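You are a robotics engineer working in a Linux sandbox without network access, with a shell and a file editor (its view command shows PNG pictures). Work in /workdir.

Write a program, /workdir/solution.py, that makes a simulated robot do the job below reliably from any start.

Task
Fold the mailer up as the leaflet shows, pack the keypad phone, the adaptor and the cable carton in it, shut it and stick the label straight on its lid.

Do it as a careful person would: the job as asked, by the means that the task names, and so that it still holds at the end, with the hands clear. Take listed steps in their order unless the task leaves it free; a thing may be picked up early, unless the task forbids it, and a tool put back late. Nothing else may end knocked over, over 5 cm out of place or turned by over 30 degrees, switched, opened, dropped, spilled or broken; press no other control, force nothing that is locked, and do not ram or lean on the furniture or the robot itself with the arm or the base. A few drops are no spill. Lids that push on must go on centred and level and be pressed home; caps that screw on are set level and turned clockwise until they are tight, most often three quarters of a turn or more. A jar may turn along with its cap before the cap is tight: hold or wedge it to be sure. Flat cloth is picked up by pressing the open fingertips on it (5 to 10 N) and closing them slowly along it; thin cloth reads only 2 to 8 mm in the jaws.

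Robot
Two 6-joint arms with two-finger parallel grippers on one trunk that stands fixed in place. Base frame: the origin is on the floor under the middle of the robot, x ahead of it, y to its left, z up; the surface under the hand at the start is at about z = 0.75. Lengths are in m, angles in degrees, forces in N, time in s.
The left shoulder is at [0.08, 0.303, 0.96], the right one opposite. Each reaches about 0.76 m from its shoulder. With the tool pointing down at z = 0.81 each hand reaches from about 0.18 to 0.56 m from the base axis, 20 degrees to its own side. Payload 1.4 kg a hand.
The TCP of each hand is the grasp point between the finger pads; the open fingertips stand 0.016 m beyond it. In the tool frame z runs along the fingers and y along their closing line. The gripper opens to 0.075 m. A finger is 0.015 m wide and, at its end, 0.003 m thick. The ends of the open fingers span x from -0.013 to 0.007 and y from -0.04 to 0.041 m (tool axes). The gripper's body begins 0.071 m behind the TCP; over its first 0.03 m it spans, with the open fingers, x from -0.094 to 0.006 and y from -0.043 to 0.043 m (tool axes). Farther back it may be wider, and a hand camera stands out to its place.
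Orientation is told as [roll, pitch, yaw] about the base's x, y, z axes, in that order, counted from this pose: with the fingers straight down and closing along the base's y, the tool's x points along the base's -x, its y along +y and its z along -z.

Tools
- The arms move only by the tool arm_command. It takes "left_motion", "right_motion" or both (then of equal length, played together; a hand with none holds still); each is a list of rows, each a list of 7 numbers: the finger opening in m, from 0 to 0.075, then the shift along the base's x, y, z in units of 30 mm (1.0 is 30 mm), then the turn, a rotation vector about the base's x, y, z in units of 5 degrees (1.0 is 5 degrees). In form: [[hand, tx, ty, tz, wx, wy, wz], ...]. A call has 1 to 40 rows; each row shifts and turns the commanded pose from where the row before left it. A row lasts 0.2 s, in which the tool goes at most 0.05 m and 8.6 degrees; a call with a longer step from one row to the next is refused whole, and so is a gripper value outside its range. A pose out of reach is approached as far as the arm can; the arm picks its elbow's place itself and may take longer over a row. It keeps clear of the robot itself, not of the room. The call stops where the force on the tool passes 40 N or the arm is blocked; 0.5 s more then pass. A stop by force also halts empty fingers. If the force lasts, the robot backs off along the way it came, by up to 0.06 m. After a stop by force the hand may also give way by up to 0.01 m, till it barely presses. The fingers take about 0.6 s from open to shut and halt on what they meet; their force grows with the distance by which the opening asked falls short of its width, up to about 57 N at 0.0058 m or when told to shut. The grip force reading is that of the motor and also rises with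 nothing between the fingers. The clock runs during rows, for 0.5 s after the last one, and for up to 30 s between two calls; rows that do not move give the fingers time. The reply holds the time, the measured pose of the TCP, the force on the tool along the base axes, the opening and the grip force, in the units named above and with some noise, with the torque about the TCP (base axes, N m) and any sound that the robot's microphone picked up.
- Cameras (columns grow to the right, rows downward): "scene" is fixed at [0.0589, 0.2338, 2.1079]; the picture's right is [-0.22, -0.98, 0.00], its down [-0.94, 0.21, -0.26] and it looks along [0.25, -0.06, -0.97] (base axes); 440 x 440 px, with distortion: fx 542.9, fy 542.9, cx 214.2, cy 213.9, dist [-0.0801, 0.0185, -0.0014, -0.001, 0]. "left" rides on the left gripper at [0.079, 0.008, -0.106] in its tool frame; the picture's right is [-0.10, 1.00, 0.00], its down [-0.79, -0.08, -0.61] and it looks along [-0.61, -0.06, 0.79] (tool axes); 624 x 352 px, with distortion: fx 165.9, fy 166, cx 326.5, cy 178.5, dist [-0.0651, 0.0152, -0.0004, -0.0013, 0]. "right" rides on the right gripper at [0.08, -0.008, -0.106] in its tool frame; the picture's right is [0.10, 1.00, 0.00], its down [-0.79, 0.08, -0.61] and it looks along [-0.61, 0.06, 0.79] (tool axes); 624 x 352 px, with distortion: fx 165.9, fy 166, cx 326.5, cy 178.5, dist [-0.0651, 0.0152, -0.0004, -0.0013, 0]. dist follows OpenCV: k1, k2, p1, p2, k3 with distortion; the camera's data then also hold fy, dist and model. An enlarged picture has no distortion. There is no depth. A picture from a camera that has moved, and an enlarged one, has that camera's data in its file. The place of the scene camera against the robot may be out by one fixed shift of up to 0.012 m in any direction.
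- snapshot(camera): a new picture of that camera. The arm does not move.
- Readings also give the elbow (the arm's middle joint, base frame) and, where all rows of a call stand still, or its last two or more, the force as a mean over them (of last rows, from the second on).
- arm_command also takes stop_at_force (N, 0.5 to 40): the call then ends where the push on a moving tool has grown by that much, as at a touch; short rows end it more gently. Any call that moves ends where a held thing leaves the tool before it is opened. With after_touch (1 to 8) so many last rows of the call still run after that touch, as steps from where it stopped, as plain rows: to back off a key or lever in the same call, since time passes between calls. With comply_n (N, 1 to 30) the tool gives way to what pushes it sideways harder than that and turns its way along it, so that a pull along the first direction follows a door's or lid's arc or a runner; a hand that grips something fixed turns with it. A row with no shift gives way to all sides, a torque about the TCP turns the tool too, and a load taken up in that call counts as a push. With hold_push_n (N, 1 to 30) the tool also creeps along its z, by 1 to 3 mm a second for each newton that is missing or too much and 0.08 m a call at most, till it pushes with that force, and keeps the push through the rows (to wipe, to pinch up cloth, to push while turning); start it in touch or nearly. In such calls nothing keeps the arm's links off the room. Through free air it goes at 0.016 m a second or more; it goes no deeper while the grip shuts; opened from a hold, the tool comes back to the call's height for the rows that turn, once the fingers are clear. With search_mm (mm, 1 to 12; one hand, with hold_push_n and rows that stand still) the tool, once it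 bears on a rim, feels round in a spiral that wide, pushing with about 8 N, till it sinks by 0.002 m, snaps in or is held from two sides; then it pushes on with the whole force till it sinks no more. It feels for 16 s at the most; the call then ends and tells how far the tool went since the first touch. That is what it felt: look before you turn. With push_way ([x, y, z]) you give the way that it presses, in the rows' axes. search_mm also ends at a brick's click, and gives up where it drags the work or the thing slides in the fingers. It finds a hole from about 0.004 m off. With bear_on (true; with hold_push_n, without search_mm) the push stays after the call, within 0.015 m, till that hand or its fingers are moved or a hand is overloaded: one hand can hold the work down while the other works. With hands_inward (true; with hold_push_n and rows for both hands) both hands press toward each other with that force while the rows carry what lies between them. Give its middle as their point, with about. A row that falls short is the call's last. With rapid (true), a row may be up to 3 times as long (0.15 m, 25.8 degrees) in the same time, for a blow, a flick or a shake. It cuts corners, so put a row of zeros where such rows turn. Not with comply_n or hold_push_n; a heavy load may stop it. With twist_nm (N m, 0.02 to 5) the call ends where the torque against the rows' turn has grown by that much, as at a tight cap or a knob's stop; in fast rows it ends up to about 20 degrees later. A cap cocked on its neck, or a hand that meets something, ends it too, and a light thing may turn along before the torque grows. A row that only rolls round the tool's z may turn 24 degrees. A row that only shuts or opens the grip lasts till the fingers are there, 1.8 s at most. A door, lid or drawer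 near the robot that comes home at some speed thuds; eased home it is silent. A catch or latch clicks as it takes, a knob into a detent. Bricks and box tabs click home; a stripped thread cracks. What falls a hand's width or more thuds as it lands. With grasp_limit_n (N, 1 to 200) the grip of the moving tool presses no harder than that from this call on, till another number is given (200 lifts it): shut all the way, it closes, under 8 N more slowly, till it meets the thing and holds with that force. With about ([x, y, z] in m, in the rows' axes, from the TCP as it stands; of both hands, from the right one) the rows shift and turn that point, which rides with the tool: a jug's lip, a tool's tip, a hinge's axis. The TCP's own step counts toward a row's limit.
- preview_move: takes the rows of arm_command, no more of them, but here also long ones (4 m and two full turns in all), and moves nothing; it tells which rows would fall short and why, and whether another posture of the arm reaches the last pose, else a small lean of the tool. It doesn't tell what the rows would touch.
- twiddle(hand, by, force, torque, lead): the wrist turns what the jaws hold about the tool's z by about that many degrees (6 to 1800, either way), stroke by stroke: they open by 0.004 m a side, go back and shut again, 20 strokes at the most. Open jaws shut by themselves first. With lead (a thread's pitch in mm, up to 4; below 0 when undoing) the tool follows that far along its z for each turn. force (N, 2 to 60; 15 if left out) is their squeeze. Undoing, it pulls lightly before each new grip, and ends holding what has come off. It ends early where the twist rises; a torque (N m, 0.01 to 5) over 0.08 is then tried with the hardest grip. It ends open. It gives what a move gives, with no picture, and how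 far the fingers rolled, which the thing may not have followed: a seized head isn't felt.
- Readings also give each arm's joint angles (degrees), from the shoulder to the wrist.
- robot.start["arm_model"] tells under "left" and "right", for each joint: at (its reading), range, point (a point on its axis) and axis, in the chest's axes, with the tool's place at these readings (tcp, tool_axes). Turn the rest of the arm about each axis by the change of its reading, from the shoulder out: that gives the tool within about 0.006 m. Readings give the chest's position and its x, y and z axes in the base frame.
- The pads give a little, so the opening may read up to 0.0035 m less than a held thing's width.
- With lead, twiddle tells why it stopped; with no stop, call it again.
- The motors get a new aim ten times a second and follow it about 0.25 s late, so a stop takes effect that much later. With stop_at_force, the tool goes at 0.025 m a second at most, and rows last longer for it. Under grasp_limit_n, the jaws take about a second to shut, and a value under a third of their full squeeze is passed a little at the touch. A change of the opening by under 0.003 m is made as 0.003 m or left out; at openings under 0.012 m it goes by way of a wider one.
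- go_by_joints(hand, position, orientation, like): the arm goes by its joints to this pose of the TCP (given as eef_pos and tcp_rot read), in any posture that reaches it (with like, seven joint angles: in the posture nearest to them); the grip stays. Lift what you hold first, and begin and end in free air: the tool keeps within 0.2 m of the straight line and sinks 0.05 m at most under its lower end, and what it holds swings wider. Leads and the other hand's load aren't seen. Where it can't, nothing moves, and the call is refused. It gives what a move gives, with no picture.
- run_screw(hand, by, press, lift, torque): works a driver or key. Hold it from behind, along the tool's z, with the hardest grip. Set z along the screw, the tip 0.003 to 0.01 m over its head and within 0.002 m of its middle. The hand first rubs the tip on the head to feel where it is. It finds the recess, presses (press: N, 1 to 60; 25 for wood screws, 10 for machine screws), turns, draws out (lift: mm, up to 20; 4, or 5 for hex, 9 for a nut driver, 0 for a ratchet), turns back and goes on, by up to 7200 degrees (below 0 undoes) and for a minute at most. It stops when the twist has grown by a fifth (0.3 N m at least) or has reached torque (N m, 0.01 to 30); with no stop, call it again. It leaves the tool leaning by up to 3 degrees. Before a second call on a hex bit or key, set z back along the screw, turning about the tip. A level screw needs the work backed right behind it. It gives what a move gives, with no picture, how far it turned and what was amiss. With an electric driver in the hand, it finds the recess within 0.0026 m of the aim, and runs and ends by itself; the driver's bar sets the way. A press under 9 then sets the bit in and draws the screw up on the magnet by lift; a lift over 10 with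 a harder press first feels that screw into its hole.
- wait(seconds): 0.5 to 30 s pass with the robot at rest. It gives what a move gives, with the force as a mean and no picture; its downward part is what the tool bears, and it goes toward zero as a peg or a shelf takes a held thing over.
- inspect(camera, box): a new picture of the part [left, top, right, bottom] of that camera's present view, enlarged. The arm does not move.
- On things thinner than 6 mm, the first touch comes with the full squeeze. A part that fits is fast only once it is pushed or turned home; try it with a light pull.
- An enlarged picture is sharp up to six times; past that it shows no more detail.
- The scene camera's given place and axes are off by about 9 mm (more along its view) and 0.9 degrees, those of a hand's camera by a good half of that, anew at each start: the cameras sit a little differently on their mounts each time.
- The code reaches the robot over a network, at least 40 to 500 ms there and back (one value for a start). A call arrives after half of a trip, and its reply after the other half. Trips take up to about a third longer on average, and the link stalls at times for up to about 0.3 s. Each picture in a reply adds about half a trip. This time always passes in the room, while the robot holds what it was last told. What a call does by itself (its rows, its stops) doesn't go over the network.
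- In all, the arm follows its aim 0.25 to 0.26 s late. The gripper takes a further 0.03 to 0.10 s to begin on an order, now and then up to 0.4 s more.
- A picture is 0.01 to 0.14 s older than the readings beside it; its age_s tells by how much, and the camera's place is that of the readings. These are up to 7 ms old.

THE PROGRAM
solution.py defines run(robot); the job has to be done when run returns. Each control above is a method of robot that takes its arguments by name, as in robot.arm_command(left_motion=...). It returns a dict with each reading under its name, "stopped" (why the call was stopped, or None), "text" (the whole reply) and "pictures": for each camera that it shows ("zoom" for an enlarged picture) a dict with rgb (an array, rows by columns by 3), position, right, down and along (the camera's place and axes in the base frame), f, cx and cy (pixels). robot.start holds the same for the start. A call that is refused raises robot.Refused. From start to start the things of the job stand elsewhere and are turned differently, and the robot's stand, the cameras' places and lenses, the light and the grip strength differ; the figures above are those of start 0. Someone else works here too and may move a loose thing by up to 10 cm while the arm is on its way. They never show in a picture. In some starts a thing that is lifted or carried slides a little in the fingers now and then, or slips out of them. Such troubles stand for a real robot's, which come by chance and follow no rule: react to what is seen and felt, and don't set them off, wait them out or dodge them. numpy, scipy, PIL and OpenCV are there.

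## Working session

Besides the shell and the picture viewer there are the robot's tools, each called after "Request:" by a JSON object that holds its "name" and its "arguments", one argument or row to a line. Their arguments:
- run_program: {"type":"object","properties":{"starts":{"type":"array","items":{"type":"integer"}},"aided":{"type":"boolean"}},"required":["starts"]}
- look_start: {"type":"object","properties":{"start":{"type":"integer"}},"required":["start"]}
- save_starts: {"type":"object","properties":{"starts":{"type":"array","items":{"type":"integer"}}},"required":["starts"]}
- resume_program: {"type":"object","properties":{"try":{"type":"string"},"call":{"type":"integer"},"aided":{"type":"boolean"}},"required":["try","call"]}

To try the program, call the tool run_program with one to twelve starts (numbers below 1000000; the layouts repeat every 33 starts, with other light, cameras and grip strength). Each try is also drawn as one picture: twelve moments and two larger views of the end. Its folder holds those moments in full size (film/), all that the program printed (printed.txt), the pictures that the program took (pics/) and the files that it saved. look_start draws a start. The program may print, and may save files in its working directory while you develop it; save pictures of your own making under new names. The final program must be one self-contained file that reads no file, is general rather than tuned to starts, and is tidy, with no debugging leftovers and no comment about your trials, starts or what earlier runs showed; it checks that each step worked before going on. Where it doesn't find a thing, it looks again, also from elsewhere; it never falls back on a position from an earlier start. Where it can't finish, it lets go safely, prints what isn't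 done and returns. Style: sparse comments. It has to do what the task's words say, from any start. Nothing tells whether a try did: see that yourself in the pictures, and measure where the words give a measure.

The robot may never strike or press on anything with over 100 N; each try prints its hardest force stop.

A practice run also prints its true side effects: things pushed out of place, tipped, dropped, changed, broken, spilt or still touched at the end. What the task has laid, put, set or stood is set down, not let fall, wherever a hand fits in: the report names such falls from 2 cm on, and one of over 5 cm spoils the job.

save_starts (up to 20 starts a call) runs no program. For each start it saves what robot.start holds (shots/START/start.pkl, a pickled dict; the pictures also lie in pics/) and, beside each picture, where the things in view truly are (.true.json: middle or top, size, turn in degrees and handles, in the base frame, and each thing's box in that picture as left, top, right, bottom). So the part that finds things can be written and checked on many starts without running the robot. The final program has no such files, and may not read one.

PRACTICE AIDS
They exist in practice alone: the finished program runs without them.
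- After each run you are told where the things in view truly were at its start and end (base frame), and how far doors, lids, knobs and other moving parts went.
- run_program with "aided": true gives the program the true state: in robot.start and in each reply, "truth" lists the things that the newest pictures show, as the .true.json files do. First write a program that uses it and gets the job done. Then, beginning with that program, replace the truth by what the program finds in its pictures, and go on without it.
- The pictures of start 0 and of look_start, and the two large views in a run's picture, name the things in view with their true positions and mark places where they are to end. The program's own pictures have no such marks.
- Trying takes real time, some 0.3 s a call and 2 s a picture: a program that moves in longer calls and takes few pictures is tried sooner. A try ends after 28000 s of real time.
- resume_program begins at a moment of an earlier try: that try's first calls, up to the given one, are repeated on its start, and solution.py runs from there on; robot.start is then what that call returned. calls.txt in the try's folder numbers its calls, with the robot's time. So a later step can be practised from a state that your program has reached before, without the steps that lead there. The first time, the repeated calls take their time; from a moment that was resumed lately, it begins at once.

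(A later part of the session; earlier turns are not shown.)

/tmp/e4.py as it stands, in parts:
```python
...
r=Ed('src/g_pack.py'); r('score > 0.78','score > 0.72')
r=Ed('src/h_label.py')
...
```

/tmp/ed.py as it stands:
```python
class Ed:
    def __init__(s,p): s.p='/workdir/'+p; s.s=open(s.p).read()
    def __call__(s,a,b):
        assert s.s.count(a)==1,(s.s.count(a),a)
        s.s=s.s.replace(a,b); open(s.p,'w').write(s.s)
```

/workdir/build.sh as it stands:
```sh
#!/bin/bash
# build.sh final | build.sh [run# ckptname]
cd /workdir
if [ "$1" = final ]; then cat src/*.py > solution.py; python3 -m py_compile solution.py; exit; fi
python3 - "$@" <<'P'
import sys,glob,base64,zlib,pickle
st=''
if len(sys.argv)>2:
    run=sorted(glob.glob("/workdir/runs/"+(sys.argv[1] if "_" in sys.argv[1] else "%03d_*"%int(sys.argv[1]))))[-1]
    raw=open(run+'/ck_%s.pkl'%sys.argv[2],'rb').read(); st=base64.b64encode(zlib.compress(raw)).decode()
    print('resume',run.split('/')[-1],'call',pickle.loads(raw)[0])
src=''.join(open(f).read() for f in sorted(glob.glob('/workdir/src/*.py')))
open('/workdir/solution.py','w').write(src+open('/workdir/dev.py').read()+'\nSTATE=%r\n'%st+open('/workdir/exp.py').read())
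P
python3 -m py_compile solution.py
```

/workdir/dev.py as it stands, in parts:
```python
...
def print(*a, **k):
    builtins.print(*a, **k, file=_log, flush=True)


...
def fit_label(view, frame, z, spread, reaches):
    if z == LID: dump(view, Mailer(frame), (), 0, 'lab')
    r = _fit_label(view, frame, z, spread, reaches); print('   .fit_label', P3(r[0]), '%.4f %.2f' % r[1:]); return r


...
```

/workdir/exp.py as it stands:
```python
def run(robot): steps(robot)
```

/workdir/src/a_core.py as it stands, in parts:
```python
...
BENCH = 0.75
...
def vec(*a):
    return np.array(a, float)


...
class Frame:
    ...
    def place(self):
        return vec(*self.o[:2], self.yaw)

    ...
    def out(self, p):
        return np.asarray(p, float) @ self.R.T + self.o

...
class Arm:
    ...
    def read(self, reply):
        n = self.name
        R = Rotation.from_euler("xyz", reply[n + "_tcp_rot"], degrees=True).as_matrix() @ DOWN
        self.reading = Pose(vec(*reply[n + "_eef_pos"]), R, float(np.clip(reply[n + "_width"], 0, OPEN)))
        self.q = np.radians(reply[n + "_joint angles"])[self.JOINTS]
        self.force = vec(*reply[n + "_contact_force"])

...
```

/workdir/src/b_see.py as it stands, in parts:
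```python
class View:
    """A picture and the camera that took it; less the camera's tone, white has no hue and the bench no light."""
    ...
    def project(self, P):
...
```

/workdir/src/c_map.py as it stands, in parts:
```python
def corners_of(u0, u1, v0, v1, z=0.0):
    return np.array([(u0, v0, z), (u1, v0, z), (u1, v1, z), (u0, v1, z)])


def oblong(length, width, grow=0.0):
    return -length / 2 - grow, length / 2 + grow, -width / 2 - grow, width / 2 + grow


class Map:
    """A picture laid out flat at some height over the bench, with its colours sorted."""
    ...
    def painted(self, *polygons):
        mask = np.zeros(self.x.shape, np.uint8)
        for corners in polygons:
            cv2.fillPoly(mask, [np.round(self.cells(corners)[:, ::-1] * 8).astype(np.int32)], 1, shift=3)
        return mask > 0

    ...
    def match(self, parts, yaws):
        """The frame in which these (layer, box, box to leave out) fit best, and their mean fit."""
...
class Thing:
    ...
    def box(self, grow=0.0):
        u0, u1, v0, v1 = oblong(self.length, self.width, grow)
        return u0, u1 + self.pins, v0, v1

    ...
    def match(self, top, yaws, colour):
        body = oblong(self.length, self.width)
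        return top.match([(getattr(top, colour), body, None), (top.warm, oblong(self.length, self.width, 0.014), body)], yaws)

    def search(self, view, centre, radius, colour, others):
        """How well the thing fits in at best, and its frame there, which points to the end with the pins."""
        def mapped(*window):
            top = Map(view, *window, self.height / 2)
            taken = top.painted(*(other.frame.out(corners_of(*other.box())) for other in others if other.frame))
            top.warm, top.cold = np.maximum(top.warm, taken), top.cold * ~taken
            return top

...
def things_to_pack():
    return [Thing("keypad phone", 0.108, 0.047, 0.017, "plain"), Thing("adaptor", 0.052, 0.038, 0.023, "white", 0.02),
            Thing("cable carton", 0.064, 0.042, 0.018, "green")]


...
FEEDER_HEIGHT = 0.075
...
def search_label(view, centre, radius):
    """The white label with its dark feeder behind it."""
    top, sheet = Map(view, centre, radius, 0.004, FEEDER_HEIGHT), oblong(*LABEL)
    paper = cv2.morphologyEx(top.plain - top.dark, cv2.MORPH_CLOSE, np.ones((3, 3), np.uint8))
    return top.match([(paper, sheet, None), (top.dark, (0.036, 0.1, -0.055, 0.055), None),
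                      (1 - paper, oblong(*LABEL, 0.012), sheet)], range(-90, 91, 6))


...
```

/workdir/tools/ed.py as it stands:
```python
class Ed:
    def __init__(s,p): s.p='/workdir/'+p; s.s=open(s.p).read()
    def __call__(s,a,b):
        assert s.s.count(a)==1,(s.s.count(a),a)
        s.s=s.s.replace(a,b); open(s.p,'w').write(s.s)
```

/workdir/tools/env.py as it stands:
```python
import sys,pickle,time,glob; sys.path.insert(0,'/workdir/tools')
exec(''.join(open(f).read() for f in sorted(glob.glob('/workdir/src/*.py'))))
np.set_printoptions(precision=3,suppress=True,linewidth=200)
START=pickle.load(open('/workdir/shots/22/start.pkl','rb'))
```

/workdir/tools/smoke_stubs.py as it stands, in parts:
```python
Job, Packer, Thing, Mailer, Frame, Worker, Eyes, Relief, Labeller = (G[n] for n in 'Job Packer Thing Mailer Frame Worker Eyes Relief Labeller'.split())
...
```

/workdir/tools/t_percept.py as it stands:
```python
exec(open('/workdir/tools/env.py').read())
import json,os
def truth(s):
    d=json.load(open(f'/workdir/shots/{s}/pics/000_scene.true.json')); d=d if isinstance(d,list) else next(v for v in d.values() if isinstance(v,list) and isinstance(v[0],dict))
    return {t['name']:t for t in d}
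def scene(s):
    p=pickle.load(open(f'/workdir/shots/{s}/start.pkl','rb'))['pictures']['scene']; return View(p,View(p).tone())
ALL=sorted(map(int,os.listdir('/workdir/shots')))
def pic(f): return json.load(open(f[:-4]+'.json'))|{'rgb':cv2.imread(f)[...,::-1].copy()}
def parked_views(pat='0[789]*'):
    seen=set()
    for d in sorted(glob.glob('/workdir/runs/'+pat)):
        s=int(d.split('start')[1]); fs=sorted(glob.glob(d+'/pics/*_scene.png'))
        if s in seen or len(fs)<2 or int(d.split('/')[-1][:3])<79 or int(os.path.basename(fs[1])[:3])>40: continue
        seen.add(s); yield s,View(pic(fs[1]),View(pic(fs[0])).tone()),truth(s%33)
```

```bash
cd /workdir && python3 - <<'E'
exec(open('/workdir/tools/ed.py').read()); r=Ed('src/c_map.py')
r('''    def match(self, top, yaws, colour):
        body = oblong(self.length, self.width)
        return top.match([(getattr(top, colour), body, None), (top.warm, oblong(self.length, self.width, 0.014), body)], yaws)
''','''    def match(self, top, yaws, colour, others=()):
        body = oblong(self.length, self.width)
        taken = top.painted(*(other.frame.out(corners_of(*other.box(0.003))) for other in others if other.frame))
        return top.match([(getattr(top, colour) * ~taken, body, None), (top.warm, oblong(self.length, self.width, 0.014), body)], yaws)
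''')
r('''        def mapped(*window):
            top = Map(view, *window, self.height / 2)
            taken = top.painted(*(other.frame.out(corners_of(*other.box())) for other in others if other.frame))
            top.warm, top.cold = np.maximum(top.warm, taken), top.cold * ~taken
            return top

        _, rough = self.match(mapped(centre, radius, 0.004), range(-90, 90, 10), colour)
        top, u, v = mapped(rough.o, 0.09, 0.0015), self.length / 2 + 0.008, self.width / 2 + 0.008
        score, frame = self.match(top, rough.yaw + np.arange(-12, 13, 2), colour)
''','''        _, rough = self.match(Map(view, centre, radius, 0.004, self.height / 2), range(-90, 90, 10), colour, others)
        top, u, v = Map(view, rough.o, 0.09, 0.0015, self.height / 2), self.length / 2 + 0.008, self.width / 2 + 0.008
        score, frame = self.match(top, rough.yaw + np.arange(-12, 13, 2), colour, others)
''')
E
cat > /tmp/t_th.py <<'E'
exec(open('/workdir/tools/t_percept.py').read())
for s,view,T in parked_views():
    th=things_to_pack(); out=[]
    for t in th:
        sc,f=t.search(view,vec(0.48, 0.28, BENCH), 0.3,t.colour,[o for o in th if o is not t])
        t.frame=f
        p=T[t.name]['centre']
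        out.append(f"{t.name[:6]} {sc:.2f} err {1000*np.hypot(f.o[0]-p[0],f.o[1]-p[1]):4.0f}")
    # false scores: hide the true one
    for t in th:
        t2=copy.copy(t)
        fs=[t2.search(view,c,r,col,th) for col in (t.colour,'cold') for c,r in ((vec(0.48, 0.28, BENCH), 0.3),(vec(0.48, -0.1, BENCH), 0.35))]
        out.append('/'.join('%.2f'%f[0] for f in fs))
    print(s,' | '.join(out))
E
timeout 570 python3 /tmp/t_th.py
```

```text
101 keypad 0.91 err   30 | adapto 0.93 err   32 | cable  0.86 err   31 | 0.56/0.51/0.56/0.56 | 0.56/0.46/0.75/0.54 | 0.67/0.50/0.55/0.54
103 keypad 0.91 err   12 | adapto 0.91 err   21 | cable  0.90 err   13 | 0.57/0.59/0.57/0.59 | 0.60/0.60/0.60/0.59 | 0.64/0.50/0.57/0.56
104 keypad 0.89 err    9 | adapto 0.95 err   18 | cable  0.87 err   13 | 0.56/0.61/0.56/0.61 | 0.75/0.66/0.75/0.66 | 0.68/0.45/0.55/0.61
108 keypad 0.85 err    5 | adapto 0.90 err   15 | cable  0.89 err   10 | 0.55/0.62/0.55/0.62 | 0.59/0.68/0.59/0.68 | 0.65/0.45/0.56/0.62
109 keypad 0.91 err    7 | adapto 0.93 err   16 | cable  0.88 err    8 | 0.55/0.60/0.55/0.60 | 0.57/0.61/0.75/0.61 | 0.66/0.50/0.55/0.58
116 keypad 0.86 err   10 | adapto 0.93 err   17 | cable  0.86 err   11 | 0.57/0.56/0.57/0.57 | 0.58/0.53/0.59/0.58 | 0.69/0.47/0.55/0.56
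118 keypad 0.93 err    8 | adapto 0.93 err    5 | cable  0.89 err    7 | 0.55/0.61/0.55/0.61 | 0.59/0.70/0.73/0.70 | 0.66/0.50/0.56/0.63
119 keypad 0.89 err   30 | adapto 0.92 err   22 | cable  0.84 err   34 | 0.54/0.58/0.54/0.58 | 0.58/0.54/0.58/0.58 | 0.63/0.50/0.55/0.56
120 keypad 0.87 err   14 | adapto 0.93 err   25 | cable  0.87 err   17 | 0.57/0.61/0.57/0.61 | 0.61/0.61/0.61/0.61 | 0.64/0.50/0.58/0.59
125 keypad 0.87 err   15 | adapto 0.93 err   13 | cable  0.86 err   14 | 0.55/0.61/0.55/0.61 | 0.59/0.66/0.59/0.66 | 0.67/0.46/0.57/0.61
127 keypad 0.83 err   12 | adapto 0.90 err   19 | cable  0.86 err   15 | 0.58/0.56/0.58/0.56 | 0.58/0.54/0.58/0.58 | 0.68/0.46/0.55/0.56
131 keypad 0.90 err   14 | adapto 0.90 err    7 | cable  0.89 err   14 | 0.55/0.60/0.55/0.60 | 0.57/0.60/0.58/0.62 | 0.59/0.44/0.55/0.59
22 keypad 0.83 err    5 | adapto 0.94 err   14 | cable  0.87 err    5 | 0.55/0.60/0.55/0.60 | 0.58/0.66/0.59/0.66 | 0.63/0.50/0.57/0.58
0 keypad 0.78 err    7 | adapto 0.94 err    7 | cable  0.89 err    2 | 0.56/0.59/0.56/0.59 | 0.62/0.62/0.62/0.62 | 0.58/0.44/0.58/0.57
11 keypad 0.84 err   33 | adapto 0.89 err   42 | cable  0.83 err   37 | 0.58/0.61/0.58/0.61 | 0.59/0.61/0.59/0.62 | 0.67/0.44/0.56/0.59
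2 keypad 0.87 err   19 | adapto 0.91 err   33 | cable  0.85 err   24 | 0.56/0.55/0.58/0.56 | 0.46/0.46/0.77/0.58 | 0.68/0.50/0.56/0.56
4 keypad 0.91 err    6 | adapto 0.93 err    2 | cable  0.89 err    7 | 0.57/0.60/0.57/0.60 | 0.63/0.63/0.63/0.64 | 0.67/0.50/0.58/0.60
5 keypad 0.88 err    7 | adapto 0.92 err   10 | cable  0.86 err    4 | 0.57/0.60/0.57/0.60 | 0.77/0.61/0.77/0.61 | 0.68/0.45/0.55/0.59
17 keypad 0.92 err   24 | adapto 0.94 err   30 | cable  0.90 err   29 | 0.56/0.58/0.56/0.56 | 0.59/0.64/0.59/0.55 | 0.64/0.43/0.56/0.54
1 keypad 0.93 err   12 | adapto 0.93 err   10 | cable  0.92 err   12 | 0.57/0.59/0.57/0.59 | 0.62/0.62/0.62/0.62 | 0.65/0.45/0.58/0.58
10 keypad 0.88 err   14 | adapto 0.94 err    9 | cable  0.89 err   14 | 0.57/0.61/0.57/0.61 | 0.55/0.69/0.75/0.69 | 0.69/0.50/0.55/0.63
12 keypad 0.92 err   12 | adapto 0.89 err   20 | cable  0.87 err   13 | 0.56/0.60/0.56/0.60 | 0.57/0.60/0.58/0.65 | 0.65/0.44/0.58/0.60
13 keypad 0.84 err   44 | adapto 0.92 err   33 | cable  0.87 err   39 | 0.57/0.62/0.57/0.62 | 0.59/0.67/0.73/0.68 | 0.68/0.46/0.55/0.62
3 keypad 0.86 err    7 | adapto 0.92 err    9 | cable  0.87 err    8 | 0.55/0.55/0.55/0.55 | 0.57/0.61/0.76/0.57 | 0.67/0.50/0.55/0.55
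7 keypad 0.85 err   15 | adapto 0.90 err   14 | cable  0.83 err   13 | 0.56/0.61/0.56/0.61 | 0.59/0.64/0.59/0.64 | 0.59/0.44/0.55/0.59
8 keypad 0.89 err   13 | adapto 0.93 err   21 | cable  0.84 err   13 | 0.55/0.62/0.55/0.62 | 0.75/0.68/0.75/0.68 | 0.67/0.50/0.55/0.61
```

```bash
cd /workdir && python3 - <<'E'
exec(open('/workdir/tools/ed.py').read()); r=Ed('src/c_map.py')
r('''    """One of the things to pack: its body's size, its colour, and how far pins stand out at one end."""

    def __init__(self, name, length, width, height, colour, pins=0.0):
        self.name, self.length, self.width, self.height, self.colour, self.pins = name, length, width, height, colour, pins
        self.frame, self.doubts = None, 0
''','''    """One of the things to pack: its body's size, its colour, the least fit that tells it, and the length of its pins."""

    def __init__(self, name, size, colour, least, pins=0.0):
        self.name, self.colour, self.least, self.pins = name, colour, least, pins
        self.length, self.width, self.height = size
        self.frame, self.doubts = None, 0
''')
r('''    return [Thing("keypad phone", 0.108, 0.047, 0.017, "plain"), Thing("adaptor", 0.052, 0.038, 0.023, "white", 0.02),
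            Thing("cable carton", 0.064, 0.042, 0.018, "green")]''','''    return [Thing("keypad phone", (0.108, 0.047, 0.017), "plain", 0.69), Thing("adaptor", (0.052, 0.038, 0.023), "white", 0.81, 0.02),
            Thing("cable carton", (0.064, 0.042, 0.018), "green", 0.75)]''')
r=Ed('src/g_pack.py')
r("if score > 0.72:","if score > thing.least:")
E
grep -h "fit_label" runs/088_start*/log.txt | head -30; cat src/c_eyes.py | sed -n 1,70p; cat tools/smoke_stubs.py
```

```text
def about(view_pivot, pivot, axes):
    """The shifts and turns about one pivot that unit moves along and about these axes make at another."""
    return np.block([[axes, np.cross(axes.T, view_pivot - pivot).T], [np.zeros((3, 3)), axes]])


class Eyes:
    """The three cameras, with what has been learnt of their errors and those of the arms."""

    SCENE_SPREAD = vec(0.008, 0.008, 0.012, 0.015, 0.015, 0.015)
    FINGER_TIPS = np.array([(0.006, -0.039, TIP), (0.006, 0.039, TIP)])

    def __init__(self, rig):
        self.rig = rig
        self.scene_error = np.zeros(6)
        self.scene = View(rig.robot.start["pictures"]["scene"])
        self.tones = {camera: View(picture).tone() for camera, picture in rig.robot.start["pictures"].items()}

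    def take(self, camera, box=None):
        """A picture as the robot gives it, with the state of the arm that carries the camera."""
        if box is None:
            picture = self.rig.robot.snapshot(camera=camera)["pictures"][camera]
        else:
            picture = self.rig.robot.inspect(camera=camera, box=[int(b) for b in box])["pictures"]["zoom"]
        view, arm = View(picture, self.tones[camera]), self.rig.arm.get(camera)
        return camera, view, arm and arm.reading, arm and arm.error_terms(arm.q)

    def placed(self, shot):
        camera, view, tool, terms = shot
        if camera == "scene":
            return view.moved(self.scene_error, view.o)
        errors = self.rig.arm[camera].errors
        mount = np.r_[tool.R @ errors[-6:-3], tool.R @ errors[-3:]]
        return view.moved(mount, view.o).moved(terms @ errors[:-6], tool.p)

    def look(self, camera, box=None):
        return self.placed(self.take(camera, box))

    def scene_box(self, centre, radius):
        view = self.scene.moved(self.scene_error, self.scene.o)
        half = min(radius * view.f[0] / ((centre - view.o) @ view.R[:, 2]), view.size.min() / 2 - 1)
        middle = np.clip(view.project(centre), half, view.size - 1 - half)
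        return [*(middle - half), *(middle + half)]

    def overview(self, centre, radius):
        return self.look("scene", self.scene_box(centre, radius))

    def finger_tips(self, shots):
        """The pixels of the two open fingertips: the peaks of what stays dark in all these pictures."""
        _, view, tool, _ = shots[0]
        light, found = np.max([shot[1].rgb[..., 0] for shot in shots], 0).astype(float), []
        expected = view.project(tool.p + self.FINGER_TIPS @ tool.R.T)
        mm = np.linalg.norm(expected[0] - expected[1]) / 78
        for x, y in expected:
            left, top = int(x - 14 * mm), int(y - 14 * mm)
            patch = cv2.GaussianBlur(light[top:int(y + 22 * mm), left:int(x + 14 * mm)], (0, 0), 0.8)
            dark = patch < 0.55 * np.median(patch[:int(6 * mm)])
            count, labels, stats, _ = cv2.connectedComponentsWithStats(dark.astype(np.uint8))
            if count < 2:
                return None
            ys, xs = np.nonzero(labels == 1 + stats[1:, cv2.CC_STAT_AREA].argmax())
            found.append((left + xs[ys < ys.min() + mm].mean(), top + ys.min() - 0.5))
        shift = np.array(found) - expected
        return np.array(found) if (abs(shift[0] - shift[1]) < (7 * mm, 2.5 * mm)).all() else None

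    def calibrate(self, shots, tips, mailer):
        """Fits the errors of arms and cameras, and the blank's place, to pictures of the flat blank."""
        n = len(Arm.MEAN)
        part = {"left": slice(0, n), "right": slice(n, 2 * n), "scene": slice(2 * n, 2 * n + 6)}
Job, Packer, Thing, Mailer, Frame, Worker, Eyes, Relief, Labeller = (G[n] for n in 'Job Packer Thing Mailer Frame Worker Eyes Relief Labeller'.split())
if 'FAILED' in G: G['FAILED'].clear()
def measured(r, j, names, span, variants=({},)):
    folds = j.mailer.folds | variants[0]
    if 50 < folds['back'] < 84 and folds['left back ear']: folds['back'] += 3
    return .9, Mailer(j.frame, folds), r[2]
force(Job, 'measure', measured)
force(Relief, 'fold', lambda r, s, m, name, angles: m.folds[name])
force(Eyes, 'calibrate', lambda r, e, s, t, m: (m, np.zeros(3)), run=False)
_find = Job.find_blank
def find(j):
    if j.room is None: _find(j)
Job.find_blank = find
def dragged(r, j, frames):
    if r: j.mailer.frame = frames[-1]
    return r
force(Job, 'drag', dragged)
force(Thing, 'in_place', lambda r, *a: True)
force(Packer, 'holds', lambda r, *a: True)
force(Thing, 'search', lambda r, t, *a: (.9, t.frame) if t.frame else r)
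_n = [0]
def seen_label(r, j, near):
    _n[0] += 1
    return Frame(*near.o[:2], near.yaw + (3 if _n[0] == 1 else 0))
force(Labeller, 'see_label', seen_label)
_fit = G['fit_label']
G['fit_label'] = lambda view, frame, z, spread, reaches: _fit(view, frame, z, spread, reaches) if len(reaches) == 3 or z < .07 else (frame, z, 1.0)
Fake.width = .0055
force(Worker, 'raise_side', lambda r, *a: True)
```

```bash
cd /workdir && cat > /tmp/t_lb.py <<'E'
exec(open('/workdir/tools/t_percept.py').read())
for d in sorted(glob.glob('/workdir/runs/08[78]*')):
    s=int(d.split('start')[1]); fs=sorted(glob.glob(d+'/pics/*.png'))
    tone=View(pic([f for f in fs if f.endswith('_scene.png')][0])).tone() if any(f.endswith('_scene.png') for f in fs) else None
    for f in fs[:40]:
        p=pic(f)
        if p['position'][2]<1.9: continue
        v=View(p,tone); c=v.project(vec(0.5,-0.27,BENCH))
        if abs(c-v.size/2).max()<0.08*v.size[0]:
            sc,rough=search_label(v,vec(0.5,-0.27,BENCH),0.28)
            l,_,share=fit_label(v,rough,FEEDER_HEIGHT,vec(0.01, 0.01, 1e-4, 1e-4, 1e-4, 0.1), (8, 4, 3))
            t=truth(s%33)['label']
            print(s,os.path.basename(f),'%.2f %.2f'%(sc,share),l.place.round(3),t['centre'],t['yaw']+90); break
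E
timeout 570 python3 /tmp/t_lb.py
```

```text
4 022_zoom.png 0.93 1.00 [  0.436  -0.277 -11.914] [0.437, -0.281, 0.825] -12.0
12 021_zoom.png 0.92 1.00 [ 0.417 -0.339 -7.734] [0.416, -0.358, 0.825] -8.0
13 021_zoom.png 0.93 1.00 [ 0.472 -0.297 22.833] [0.492, -0.286, 0.825] 21.0
4 022_zoom.png 0.93 1.00 [  0.436  -0.277 -11.891] [0.437, -0.281, 0.825] -12.0
6 022_zoom.png 0.92 1.00 [ 0.552 -0.284 -7.277] [0.52, -0.287, 0.825] -7.0
```

```bash
cd /workdir && ./build.sh && timeout 570 python3 tools/smoke.py | tail -5
```

```text
#### fold_flaps call 473 t=766 real 37
#### shut call 494 t=798 real 41
#### stick_label call 570 t=923 real 44
all steps
calls 485 rows 2500 pics 70 sim t 923 real 44
```

Request:
{"name": "run_program", "arguments": {
  "starts": [1,3,4,6,7,8,10,13,17,22,14,15],
  "aided": true
}}

```text
start 1: the program ran to its end; ended at 1001 s after 602 calls; force stops 1, the hardest at 40 N; side effects: none; picture: runs/091_start1/film.png
truly, at the start (base frame, m): mailer middle [0.401, -0.03, 0.751], turned -91.0 degrees; keypad phone middle [0.352, 0.323, 0.758], turned 20.0 degrees; mailer inside top [0.405, -0.03, 0.753], turned -91.0 degrees; adaptor middle [0.521, 0.245, 0.761], turned 39.0 degrees; cable carton middle [0.472, 0.347, 0.759], turned -30.0 degrees; label middle [0.472, -0.26, 0.825], turned -97.0 degrees; mailer right front ear middle [0.314, -0.144, 0.751], turned to -0.0 degrees (shut 90.0, open 0.0); mailer front wall middle [0.316, -0.028, 0.751], turned to 0.0 degrees (shut 90.0, open 0.0); mailer right outer wall middle [0.398, -0.157, 0.751], turned to -0.0 degrees (shut 90.0, open 0.0); mailer right wall top middle [0.397, -0.192, 0.751], turned to 0.0 degrees (shut 90.0, open 0.0); mailer right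 inner wall middle [0.396, -0.227, 0.751], turned to 0.0 degrees (shut 90.0, open 0.0); mailer right back ear middle [0.482, -0.148, 0.751], turned to 0.0 degrees (shut 90.0, open 0.0); mailer back wall middle [0.487, -0.032, 0.751], turned to -0.0 degrees (shut 90.0, open 0.0); mailer left front ear middle [0.32, 0.088, 0.751], turned to -0.0 degrees (shut 90.0, open 0.0); green lead middle [0.353, 0.451, 0.752]; mailer left outer wall middle [0.404, 0.097, 0.751], turned to -0.0 degrees (shut 90.0, open 0.0)
truly, at the end (base frame, m): mailer middle [0.387, 0.063, 0.751], turned -82.0 degrees; cable carton middle [0.394, 0.091, 0.779], turned -84.0 degrees; label middle [0.382, 0.06, 0.814], turned -83.0 degrees; blue lead middle [0.353, 0.563, 0.752]; green lead middle [0.353, 0.451, 0.752]; blue plug middle [0.461, 0.539, 0.755], turned -90.0 degrees; blue plug middle [0.46, 0.587, 0.754], turned -90.0 degrees; green plug middle [0.462, 0.475, 0.756], turned -90.0 degrees; yellow plug middle [0.464, 0.649, 0.755], turned -90.0 degrees; green plug middle [0.462, 0.427, 0.756], turned -90.0 degrees; label feeder middle [0.523, -0.266, 0.787], turned -97.0 degrees
truly, parts that move: mailer right front ear turns from 90 (shut) to 0 (open) degrees: -0 at the start, -0 to 163.5 on the way, 89.5 at the end; mailer front wall turns from 90 (shut) to 0 (open) degrees: 0 at the start, 0 to 98.3 on the way, 89.3 at the end; mailer right outer wall turns from 90 (shut) to 0 (open) degrees: -0 at the start, -0 to 90.4 on the way, 89.6 at the end; mailer right wall top turns from 90 (shut) to 0 (open) degrees: 0 at the start, -1 to 99.4 on the way, 83.7 at the end; mailer right inner wall turns from 90 (shut) to 0 (open) degrees: 0 at the start, 0 to 110.9 on the way,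 95.7 at the end; mailer right back ear turns from 90 (shut) to 0 (open) degrees: 0 at the start, -12.9 to 165.3 on the way, 89.5 at the end; mailer back wall turns from 90 (shut) to 0 (open) degrees: -0 at the start, -0 to 143.5 on the way, 91 at the end; mailer left front ear turns from 90 (shut) to 0 (open) degrees: -0 at the start, -0 to 172 on the way, 89.5 at the end
all steps

start 3: the program ran to its end; ended at 544 s after 291 calls; force stops 0; side effects: none; picture: runs/091_start3/film.png
truly, at the start (base frame, m): mailer middle [0.424, -0.012, 0.751], turned -90.0 degrees; keypad phone middle [0.419, 0.319, 0.758], turned 101.0 degrees; mailer inside top [0.428, -0.012, 0.753], turned -90.0 degrees; adaptor middle [0.715, 0.196, 0.761], turned -148.0 degrees; cable carton middle [0.555, 0.261, 0.759], turned -12.0 degrees; label middle [0.509, -0.29, 0.825], turned -117.0 degrees; blue lead middle [0.403, 0.513, 0.752]; green lead middle [0.403, 0.401, 0.752]; mailer right inner wall middle [0.426, -0.209, 0.751], turned to 0.0 degrees (shut 90.0, open 0.0); label feeder middle [0.554, -0.314, 0.787], turned -117.0 degrees; blue plug middle [0.511, 0.489, 0.755], turned -90.0 degrees; blue plug middle [0.51, 0.537, 0.754], turned -90.0 degrees; green plug middle [0.512, 0.425, 0.756], turned -90.0 degrees; yellow plug middle [0.514, 0.599, 0.755], turned -90.0 degrees; green plug middle [0.512, 0.377, 0.756], turned -90.0 degrees; mailer right wall top middle [0.425, -0.174, 0.751], turned to 0.0 degrees (shut 90.0, open 0.0)
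truly, at the end (base frame, m): mailer middle [0.402, 0.013, 0.751], turned -87.0 degrees; keypad phone middle [0.419, 0.319, 0.758], turned 101.0 degrees; mailer inside top [0.406, 0.013, 0.753], turned -87.0 degrees; adaptor middle [0.715, 0.196, 0.761], turned -148.0 degrees; cable carton middle [0.555, 0.261, 0.759], turned -12.0 degrees; label middle [0.509, -0.29, 0.825], turned -117.0 degrees; blue lead middle [0.403, 0.513, 0.752]; green lead middle [0.403, 0.401, 0.752]; blue plug middle [0.51, 0.537, 0.754], turned -90.0 degrees; yellow plug middle [0.514, 0.599, 0.755], turned -90.0 degrees; blue plug middle [0.511, 0.489, 0.755], turned -90.0 degrees; green plug middle [0.512, 0.425, 0.756], turned -90.0 degrees; label feeder middle [0.554, -0.314, 0.787], turned -117.0 degrees; green plug middle [0.512, 0.377, 0.756], turned -90.0 degrees; mailer right inner wall middle [0.413, -0.183, 0.754], turned to 0.9 degrees (shut 90.0, open 0.0); mailer right wall top middle [0.411, -0.149, 0.752], turned to 1.1 degrees (shut 90.0, open 0.0)
truly, parts that move: mailer right inner wall turns from 90 (shut) to 0 (open) degrees: 0 at the start, 0 to 1.4 on the way, 0.9 at the end; mailer right wall top turns from 90 (shut) to 0 (open) degrees: 0 at the start, -1 to 1.5 on the way, 1.1 at the end; mailer left outer wall turns from 90 (shut) to 0 (open) degrees: -0 at the start, -0 to 90.5 on the way, 51.8 at the end; mailer front wall turns from 90 (shut) to 0 (open) degrees: 0 at the start, 0 to 99.2 on the way, 49.4 at the end; mailer left front ear turns from 90 (shut) to 0 (open) degrees: -0 at the start, -0 to 172 on the way, 79.9 at the end; mailer left wall top turns from 90 (shut) to 0 (open) degrees: 0 at the start, -0.1 to 55.7 on the way, 30.1 at the end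; mailer left back ear turns from 90 (shut) to 0 (open) degrees: 0 at the start, -12.4 to 162.9 on the way, 84.6 at the end; mailer back wall turns from 90 (shut) to 0 (open) degrees: -0 at the start, -0 to 143.2 on the way, 77.6 at the end
exception in fold_left_side

start 4: the program ran to its end; ended at 1197 s after 574 calls; force stops 1, the hardest at 40 N; side effects: none; picture: runs/091_start4/film.png
truly, at the start (base frame, m): mailer middle [0.406, -0.109, 0.751], turned 16.0 degrees; keypad phone middle [0.24, 0.252, 0.758], turned 155.0 degrees; mailer inside top [0.405, -0.105, 0.753], turned 16.0 degrees; adaptor middle [0.479, 0.223, 0.761], turned 14.0 degrees; cable carton middle [0.356, 0.3, 0.759], turned -62.0 degrees; label middle [0.437, -0.281, 0.825], turned -102.0 degrees; mailer left outer wall middle [0.284, -0.145, 0.751], turned to -0.0 degrees (shut 90.0, open 0.0); mailer left back ear middle [0.271, -0.061, 0.751], turned to 0.0 degrees (shut 90.0, open 0.0); mailer left wall top middle [0.25, -0.154, 0.751], turned to 0.0 degrees (shut 90.0, open 0.0); mailer back wall middle [0.382, -0.027, 0.751], turned to -0.0 degrees (shut 90.0, open 0.0); blue lead middle [0.303, 0.513, 0.752]; mailer left inner wall middle [0.217, -0.164, 0.751], turned to 0.0 degrees (shut 90.0, open 0.0); green lead middle [0.303, 0.401, 0.752]; mailer left front ear middle [0.318, -0.222, 0.751], turned to -0.0 degrees (shut 90.0, open 0.0); mailer left lid wing middle [0.256, 0.024, 0.751], turned to 0.0 degrees (shut 90.0, open 0.0); mailer front wall middle [0.43, -0.191, 0.751], turned to 0.0 degrees (shut 90.0, open 0.0)
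truly, at the end (base frame, m): mailer middle [0.44, 0.078, 0.751], turned -82.0 degrees; keypad phone middle [0.281, 0.305, 0.758], turned 134.0 degrees; mailer inside top [0.444, 0.079, 0.753], turned -82.0 degrees; adaptor middle [0.449, 0.331, 0.761], turned 89.0 degrees; cable carton middle [0.369, 0.324, 0.759], turned -86.0 degrees; label middle [0.437, -0.282, 0.825], turned -102.0 degrees; blue lead middle [0.303, 0.513, 0.752]; green lead middle [0.303, 0.401, 0.752]; blue plug middle [0.41, 0.537, 0.754], turned -90.0 degrees; yellow plug middle [0.414, 0.599, 0.755], turned -90.0 degrees; blue plug middle [0.411, 0.489, 0.755], turned -90.0 degrees; green plug middle [0.412, 0.425, 0.756], turned -90.0 degrees; green plug middle [0.412, 0.377, 0.756], turned -90.0 degrees; label feeder middle [0.487, -0.292, 0.787], turned -102.0 degrees; mailer left inner wall middle [0.414, 0.273, 0.752], turned to 0.8 degrees (shut 90.0, open 0.0); mailer left wall top middle [0.419, 0.239, 0.752], turned to 0.7 degrees (shut 90.0, open 0.0)
truly, parts that move: mailer left outer wall turns from 90 (shut) to 0 (open) degrees: -0 at the start, -0 to 5.2 on the way, 0 at the end; mailer left back ear turns from 90 (shut) to 0 (open) degrees: 0 at the start, -16.3 to 162 on the way, 84.7 at the end; mailer left wall top turns from 90 (shut) to 0 (open) degrees: 0 at the start, 0 to 4.8 on the way, 0.7 at the end; mailer back wall turns from 90 (shut) to 0 (open) degrees: -0 at the start, -0.1 to 144.9 on the way, 74 at the end; mailer left inner wall turns from 90 (shut) to 0 (open) degrees: 0 at the start, -0.1 to 4.5 on the way, 0.8 at the end; mailer left front ear turns from 90 (shut) to 0 (open) degrees: -0 at the start, -0 to 172 on the way, 91.5 at the end; mailer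 left lid wing turns from 90 (shut) to 0 (open) degrees: 0 at the start, -0.1 to 117 on the way, 45.6 at the end; mailer front wall turns from 90 (shut) to 0 (open) degrees: 0 at the start, 0 to 101 on the way, 49.8 at the end
exception in fold_left_ears

start 6: the program ran to its end; ended at 305 s after 125 calls; force stops 0; side effects: none; picture: runs/091_start6/film.png
truly, at the start (base frame, m): mailer middle [0.38, 0.025, 0.751], turned -74.0 degrees; keypad phone middle [0.426, 0.333, 0.758], turned 113.0 degrees; mailer inside top [0.384, 0.026, 0.753], turned -74.0 degrees; adaptor middle [0.656, 0.244, 0.761], turned -109.0 degrees; cable carton middle [0.539, 0.268, 0.759], turned -123.0 degrees; label middle [0.52, -0.287, 0.825], turned -97.0 degrees; mailer left inner wall middle [0.325, 0.213, 0.751], turned to 0.0 degrees (shut 90.0, open 0.0); mailer right front ear middle [0.333, -0.111, 0.751], turned to -0.0 degrees (shut 90.0, open 0.0); mailer left wall top middle [0.335, 0.18, 0.751], turned to 0.0 degrees (shut 90.0, open 0.0); mailer left outer wall middle [0.344, 0.147, 0.751], turned to -0.0 degrees (shut 90.0, open 0.0); mailer front wall middle [0.299, 0.001, 0.751], turned to -0.0 degrees (shut 90.0, open 0.0); mailer right outer wall middle [0.416, -0.098, 0.751], turned to -0.0 degrees (shut 90.0, open 0.0); mailer left back ear middle [0.428, 0.16, 0.751], turned to 0.0 degrees (shut 90.0, open 0.0); mailer right wall top middle [0.426, -0.131, 0.751], turned to 0.0 degrees (shut 90.0, open 0.0); mailer left front ear middle [0.267, 0.112, 0.751], turned to -0.0 degrees (shut 90.0, open 0.0); mailer right inner wall middle [0.436, -0.164, 0.751], turned to 0.0 degrees (shut 90.0, open 0.0)
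truly, at the end (base frame, m): mailer middle [0.355, 0.017, 0.752], turned -81.0 degrees; keypad phone middle [0.426, 0.333, 0.758], turned 113.0 degrees; mailer inside top [0.359, 0.018, 0.753], turned -81.0 degrees; adaptor middle [0.656, 0.244, 0.761], turned -109.0 degrees; cable carton middle [0.539, 0.268, 0.759], turned -123.0 degrees; label middle [0.52, -0.287, 0.825], turned -97.0 degrees; blue lead middle [0.403, 0.563, 0.752]; green lead middle [0.403, 0.451, 0.752]; blue plug middle [0.511, 0.539, 0.755], turned -90.0 degrees; blue plug middle [0.51, 0.587, 0.754], turned -90.0 degrees; green plug middle [0.512, 0.475, 0.756], turned -90.0 degrees; yellow plug middle [0.514, 0.649, 0.755], turned -90.0 degrees; green plug middle [0.512, 0.427, 0.756], turned -90.0 degrees; mailer right inner wall middle [0.385, -0.177, 0.751], turned to 0.2 degrees (shut 90.0, open 0.0); label feeder middle [0.571, -0.293, 0.787], turned -97.0 degrees; mailer left inner wall middle [0.324, 0.212, 0.752], turned to 0.1 degrees (shut 90.0, open 0.0)
truly, parts that move: mailer left inner wall turns from 90 (shut) to 0 (open) degrees: 0 at the start, 0 to 0.1 on the way, 0.1 at the end; mailer right front ear turns from 90 (shut) to 0 (open) degrees: -0 at the start, -0 to -0 on the way, 0 at the end; mailer left wall top turns from 90 (shut) to 0 (open) degrees: 0 at the start, 0 to 0 on the way, -0 at the end; mailer left outer wall turns from 90 (shut) to 0 (open) degrees: -0 at the start, -0 to -0 on the way, 0 at the end; mailer front wall turns from 90 (shut) to 0 (open) degrees: -0 at the start, -0 to -0 on the way, -0 at the end; mailer right outer wall turns from 90 (shut) to 0 (open) degrees: -0 at the start, -0.1 to -0 on the way, 0 at the end; mailer left back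 ear turns from 90 (shut) to 0 (open) degrees: 0 at the start, 0 to 0 on the way, 0 at the end; mailer right wall top turns from 90 (shut) to 0 (open) degrees: 0 at the start, -0.2 to 0 on the way, -0.2 at the end
exception in place_blank

start 7: the program ran to its end; ended at 454 s after 285 calls; force stops 0; side effects: none; picture: runs/091_start7/film.png
truly, at the start (base frame, m): mailer middle [0.422, 0.122, 0.751], turned -86.0 degrees; keypad phone middle [0.379, 0.41, 0.758], turned -145.0 degrees; mailer inside top [0.426, 0.122, 0.753], turned -86.0 degrees; adaptor middle [0.545, 0.344, 0.761], turned 160.0 degrees; cable carton middle [0.557, 0.441, 0.759], turned 120.0 degrees; label middle [0.393, -0.222, 0.825], turned -85.0 degrees; mailer right front ear middle [0.347, 0.0, 0.751], turned to -0.0 degrees (shut 90.0, open 0.0); mailer front wall middle [0.337, 0.115, 0.751], turned to 0.0 degrees (shut 90.0, open 0.0); mailer right outer wall middle [0.432, -0.005, 0.751], turned to -0.0 degrees (shut 90.0, open 0.0); mailer right wall top middle [0.435, -0.04, 0.751], turned to 0.0 degrees (shut 90.0, open 0.0); mailer right inner wall middle [0.438, -0.074, 0.751], turned to 0.0 degrees (shut 90.0, open 0.0); mailer left front ear middle [0.329, 0.231, 0.751], turned to -0.0 degrees (shut 90.0, open 0.0); mailer right back ear middle [0.515, 0.013, 0.751], turned to 0.0 degrees (shut 90.0, open 0.0); mailer left inner wall middle [0.407, 0.318, 0.751], turned to 0.0 degrees (shut 90.0, open 0.0); mailer left wall top middle [0.409, 0.284, 0.751], turned to 0.0 degrees (shut 90.0, open 0.0); mailer left outer wall middle [0.412, 0.249, 0.751], turned to -0.0 degrees (shut 90.0, open 0.0)
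truly, at the end (base frame, m): mailer middle [0.447, 0.093, 0.751], turned -84.0 degrees; keypad phone middle [0.379, 0.41, 0.758], turned -145.0 degrees; mailer inside top [0.451, 0.094, 0.753], turned -84.0 degrees; adaptor middle [0.545, 0.344, 0.761], turned 160.0 degrees; cable carton middle [0.557, 0.441, 0.759], turned 120.0 degrees; label middle [0.393, -0.222, 0.825], turned -85.0 degrees; green lead middle [0.403, 0.551, 0.752]; blue lead middle [0.403, 0.663, 0.752]; green plug middle [0.512, 0.575, 0.756], turned -90.0 degrees; green plug middle [0.512, 0.527, 0.756], turned -90.0 degrees; blue plug middle [0.511, 0.639, 0.755], turned -90.0 degrees; label feeder middle [0.444, -0.218, 0.787], turned -85.0 degrees; blue plug middle [0.51, 0.687, 0.754], turned -90.0 degrees; yellow plug middle [0.514, 0.749, 0.755], turned -90.0 degrees; mailer left wall top middle [0.433, 0.229, 0.804], turned to 25.5 degrees (shut 90.0, open 0.0); mailer left inner wall middle [0.435, 0.204, 0.824], turned to 70.6 degrees (shut 90.0, open 0.0)
truly, parts that move: mailer right front ear turns from 90 (shut) to 0 (open) degrees: -0 at the start, -0.1 to 172 on the way, 88.6 at the end; mailer front wall turns from 90 (shut) to 0 (open) degrees: 0 at the start, 0 to 98.9 on the way, 48.9 at the end; mailer right outer wall turns from 90 (shut) to 0 (open) degrees: -0 at the start, -0.1 to 7.2 on the way, 0.4 at the end; mailer right wall top turns from 90 (shut) to 0 (open) degrees: 0 at the start, -1 to 1.6 on the way, 0.9 at the end; mailer right inner wall turns from 90 (shut) to 0 (open) degrees: 0 at the start, 0 to 1.5 on the way, 0.8 at the end; mailer left front ear turns from 90 (shut) to 0 (open) degrees: -0 at the start, -0 to 172 on the way, 83.2 at the end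; mailer right back ear turns from 90 (shut) to 0 (open) degrees: 0 at the start, -14 to 163.6 on the way, 83.6 at the end; mailer left inner wall turns from 90 (shut) to 0 (open) degrees: 0 at the start, 0 to 120.3 on the way, 70.6 at the end
exception in fold_left_side

start 8: the program ran to its end; ended at 608 s after 334 calls; force stops 0; side effects: none; picture: runs/091_start8/film.png
truly, at the start (base frame, m): mailer middle [0.446, 0.042, 0.751], turned -111.0 degrees; keypad phone middle [0.412, 0.26, 0.758], turned -65.0 degrees; mailer inside top [0.449, 0.041, 0.753], turned -111.0 degrees; adaptor middle [0.633, 0.246, 0.761], turned 156.0 degrees; cable carton middle [0.726, 0.126, 0.759], turned -166.0 degrees; label middle [0.545, -0.3, 0.825], turned -116.0 degrees; mailer right front ear middle [0.326, -0.036, 0.751], turned to -0.0 degrees (shut 90.0, open 0.0); mailer left front ear middle [0.408, 0.181, 0.751], turned to -0.0 degrees (shut 90.0, open 0.0); mailer right wall top middle [0.388, -0.109, 0.751], turned to 0.0 degrees (shut 90.0, open 0.0); mailer front wall middle [0.366, 0.073, 0.751], turned to 0.0 degrees (shut 90.0, open 0.0); mailer right inner wall middle [0.376, -0.141, 0.751], turned to 0.0 degrees (shut 90.0, open 0.0); mailer right outer wall middle [0.4, -0.077, 0.751], turned to -0.0 degrees (shut 90.0, open 0.0); mailer left outer wall middle [0.491, 0.162, 0.751], turned to -0.0 degrees (shut 90.0, open 0.0); mailer left wall top middle [0.503, 0.194, 0.751], turned to 0.0 degrees (shut 90.0, open 0.0); mailer left inner wall middle [0.515, 0.226, 0.751], turned to 0.0 degrees (shut 90.0, open 0.0); mailer right back ear middle [0.483, -0.096, 0.751], turned to 0.0 degrees (shut 90.0, open 0.0)
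truly, at the end (base frame, m): mailer middle [0.397, 0.026, 0.751], turned -83.0 degrees; keypad phone middle [0.551, 0.306, 0.758], turned -120.0 degrees; mailer inside top [0.401, 0.026, 0.753], turned -83.0 degrees; adaptor middle [0.633, 0.246, 0.761], turned 156.0 degrees; cable carton middle [0.726, 0.126, 0.759], turned -166.0 degrees; label middle [0.545, -0.3, 0.825], turned -116.0 degrees; blue lead middle [0.453, 0.513, 0.752]; green lead middle [0.453, 0.401, 0.752]; blue plug middle [0.56, 0.537, 0.754], turned -90.0 degrees; yellow plug middle [0.564, 0.599, 0.755], turned -90.0 degrees; blue plug middle [0.561, 0.489, 0.755], turned -90.0 degrees; mailer right inner wall middle [0.42, -0.17, 0.754], turned to 0.9 degrees (shut 90.0, open 0.0); green plug middle [0.562, 0.425, 0.756], turned -90.0 degrees; label feeder middle [0.591, -0.322, 0.787], turned -116.0 degrees; green plug middle [0.562, 0.377, 0.756], turned -90.0 degrees; mailer right wall top middle [0.416, -0.136, 0.752], turned to 1.1 degrees (shut 90.0, open 0.0)
truly, parts that move: mailer right front ear turns from 90 (shut) to 0 (open) degrees: -0 at the start, -0 to 172 on the way, 88.5 at the end; mailer left front ear turns from 90 (shut) to 0 (open) degrees: -0 at the start, -0 to 172 on the way, 79.9 at the end; mailer right wall top turns from 90 (shut) to 0 (open) degrees: 0 at the start, -1 to 1.6 on the way, 1.1 at the end; mailer front wall turns from 90 (shut) to 0 (open) degrees: 0 at the start, 0 to 99.8 on the way, 49.9 at the end; mailer right inner wall turns from 90 (shut) to 0 (open) degrees: 0 at the start, 0 to 1.2 on the way, 0.9 at the end; mailer right outer wall turns from 90 (shut) to 0 (open) degrees: -0 at the start, -0.1 to 6.6 on the way, 0.6 at the end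; mailer left outer wall turns from 90 (shut) to 0 (open) degrees: -0 at the start, -0 to 90.4 on the way, 51.4 at the end; mailer left wall top turns from 90 (shut) to 0 (open) degrees: 0 at the start, -0.2 to 50.6 on the way, 17.6 at the end
exception in fold_left_side

start 10: the program ran to its end; ended at 731 s after 456 calls; force stops 0; side effects: none; picture: runs/091_start10/film.png
truly, at the start (base frame, m): mailer middle [0.433, -0.086, 0.751], turned -119.0 degrees; keypad phone middle [0.331, 0.172, 0.758], turned -11.0 degrees; mailer inside top [0.437, -0.088, 0.753], turned -119.0 degrees; adaptor middle [0.514, 0.205, 0.761], turned 3.0 degrees; cable carton middle [0.417, 0.198, 0.759], turned -5.0 degrees; label middle [0.393, -0.408, 0.825], turned -98.0 degrees; label feeder middle [0.444, -0.415, 0.787], turned -98.0 degrees; mailer left front ear middle [0.416, 0.056, 0.751], turned to -0.0 degrees (shut 90.0, open 0.0); mailer right inner wall middle [0.337, -0.258, 0.751], turned to 0.0 degrees (shut 90.0, open 0.0); mailer right wall top middle [0.354, -0.228, 0.751], turned to 0.0 degrees (shut 90.0, open 0.0); mailer front wall middle [0.359, -0.045, 0.751], turned to 0.0 degrees (shut 90.0, open 0.0); mailer left outer wall middle [0.495, 0.025, 0.751], turned to -0.0 degrees (shut 90.0, open 0.0); green lead middle [0.403, 0.351, 0.752]; mailer left wall top middle [0.512, 0.055, 0.751], turned to 0.0 degrees (shut 90.0, open 0.0); mailer left inner wall middle [0.529, 0.085, 0.751], turned to 0.0 degrees (shut 90.0, open 0.0); mailer right outer wall middle [0.371, -0.198, 0.751], turned to -0.0 degrees (shut 90.0, open 0.0)
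truly, at the end (base frame, m): mailer middle [0.416, -0.013, 0.751], turned -89.0 degrees; keypad phone middle [0.625, 0.206, 0.758], turned 90.0 degrees; mailer inside top [0.42, -0.013, 0.753], turned -89.0 degrees; adaptor middle [0.541, 0.264, 0.761], turned -88.0 degrees; cable carton middle [0.31, 0.231, 0.759], turned 180.0 degrees; label middle [0.393, -0.408, 0.825], turned -98.0 degrees; label feeder middle [0.444, -0.415, 0.787], turned -98.0 degrees; blue lead middle [0.403, 0.463, 0.752]; green lead middle [0.403, 0.351, 0.752]; yellow plug middle [0.514, 0.549, 0.755], turned -90.0 degrees; blue plug middle [0.51, 0.487, 0.754], turned -90.0 degrees; blue plug middle [0.511, 0.439, 0.755], turned -90.0 degrees; mailer right inner wall middle [0.418, -0.209, 0.754], turned to 0.8 degrees (shut 90.0, open 0.0); green plug middle [0.512, 0.375, 0.756], turned -90.0 degrees; mailer right wall top middle [0.418, -0.175, 0.752], turned to 1.1 degrees (shut 90.0, open 0.0); green plug middle [0.512, 0.327, 0.756], turned -90.0 degrees
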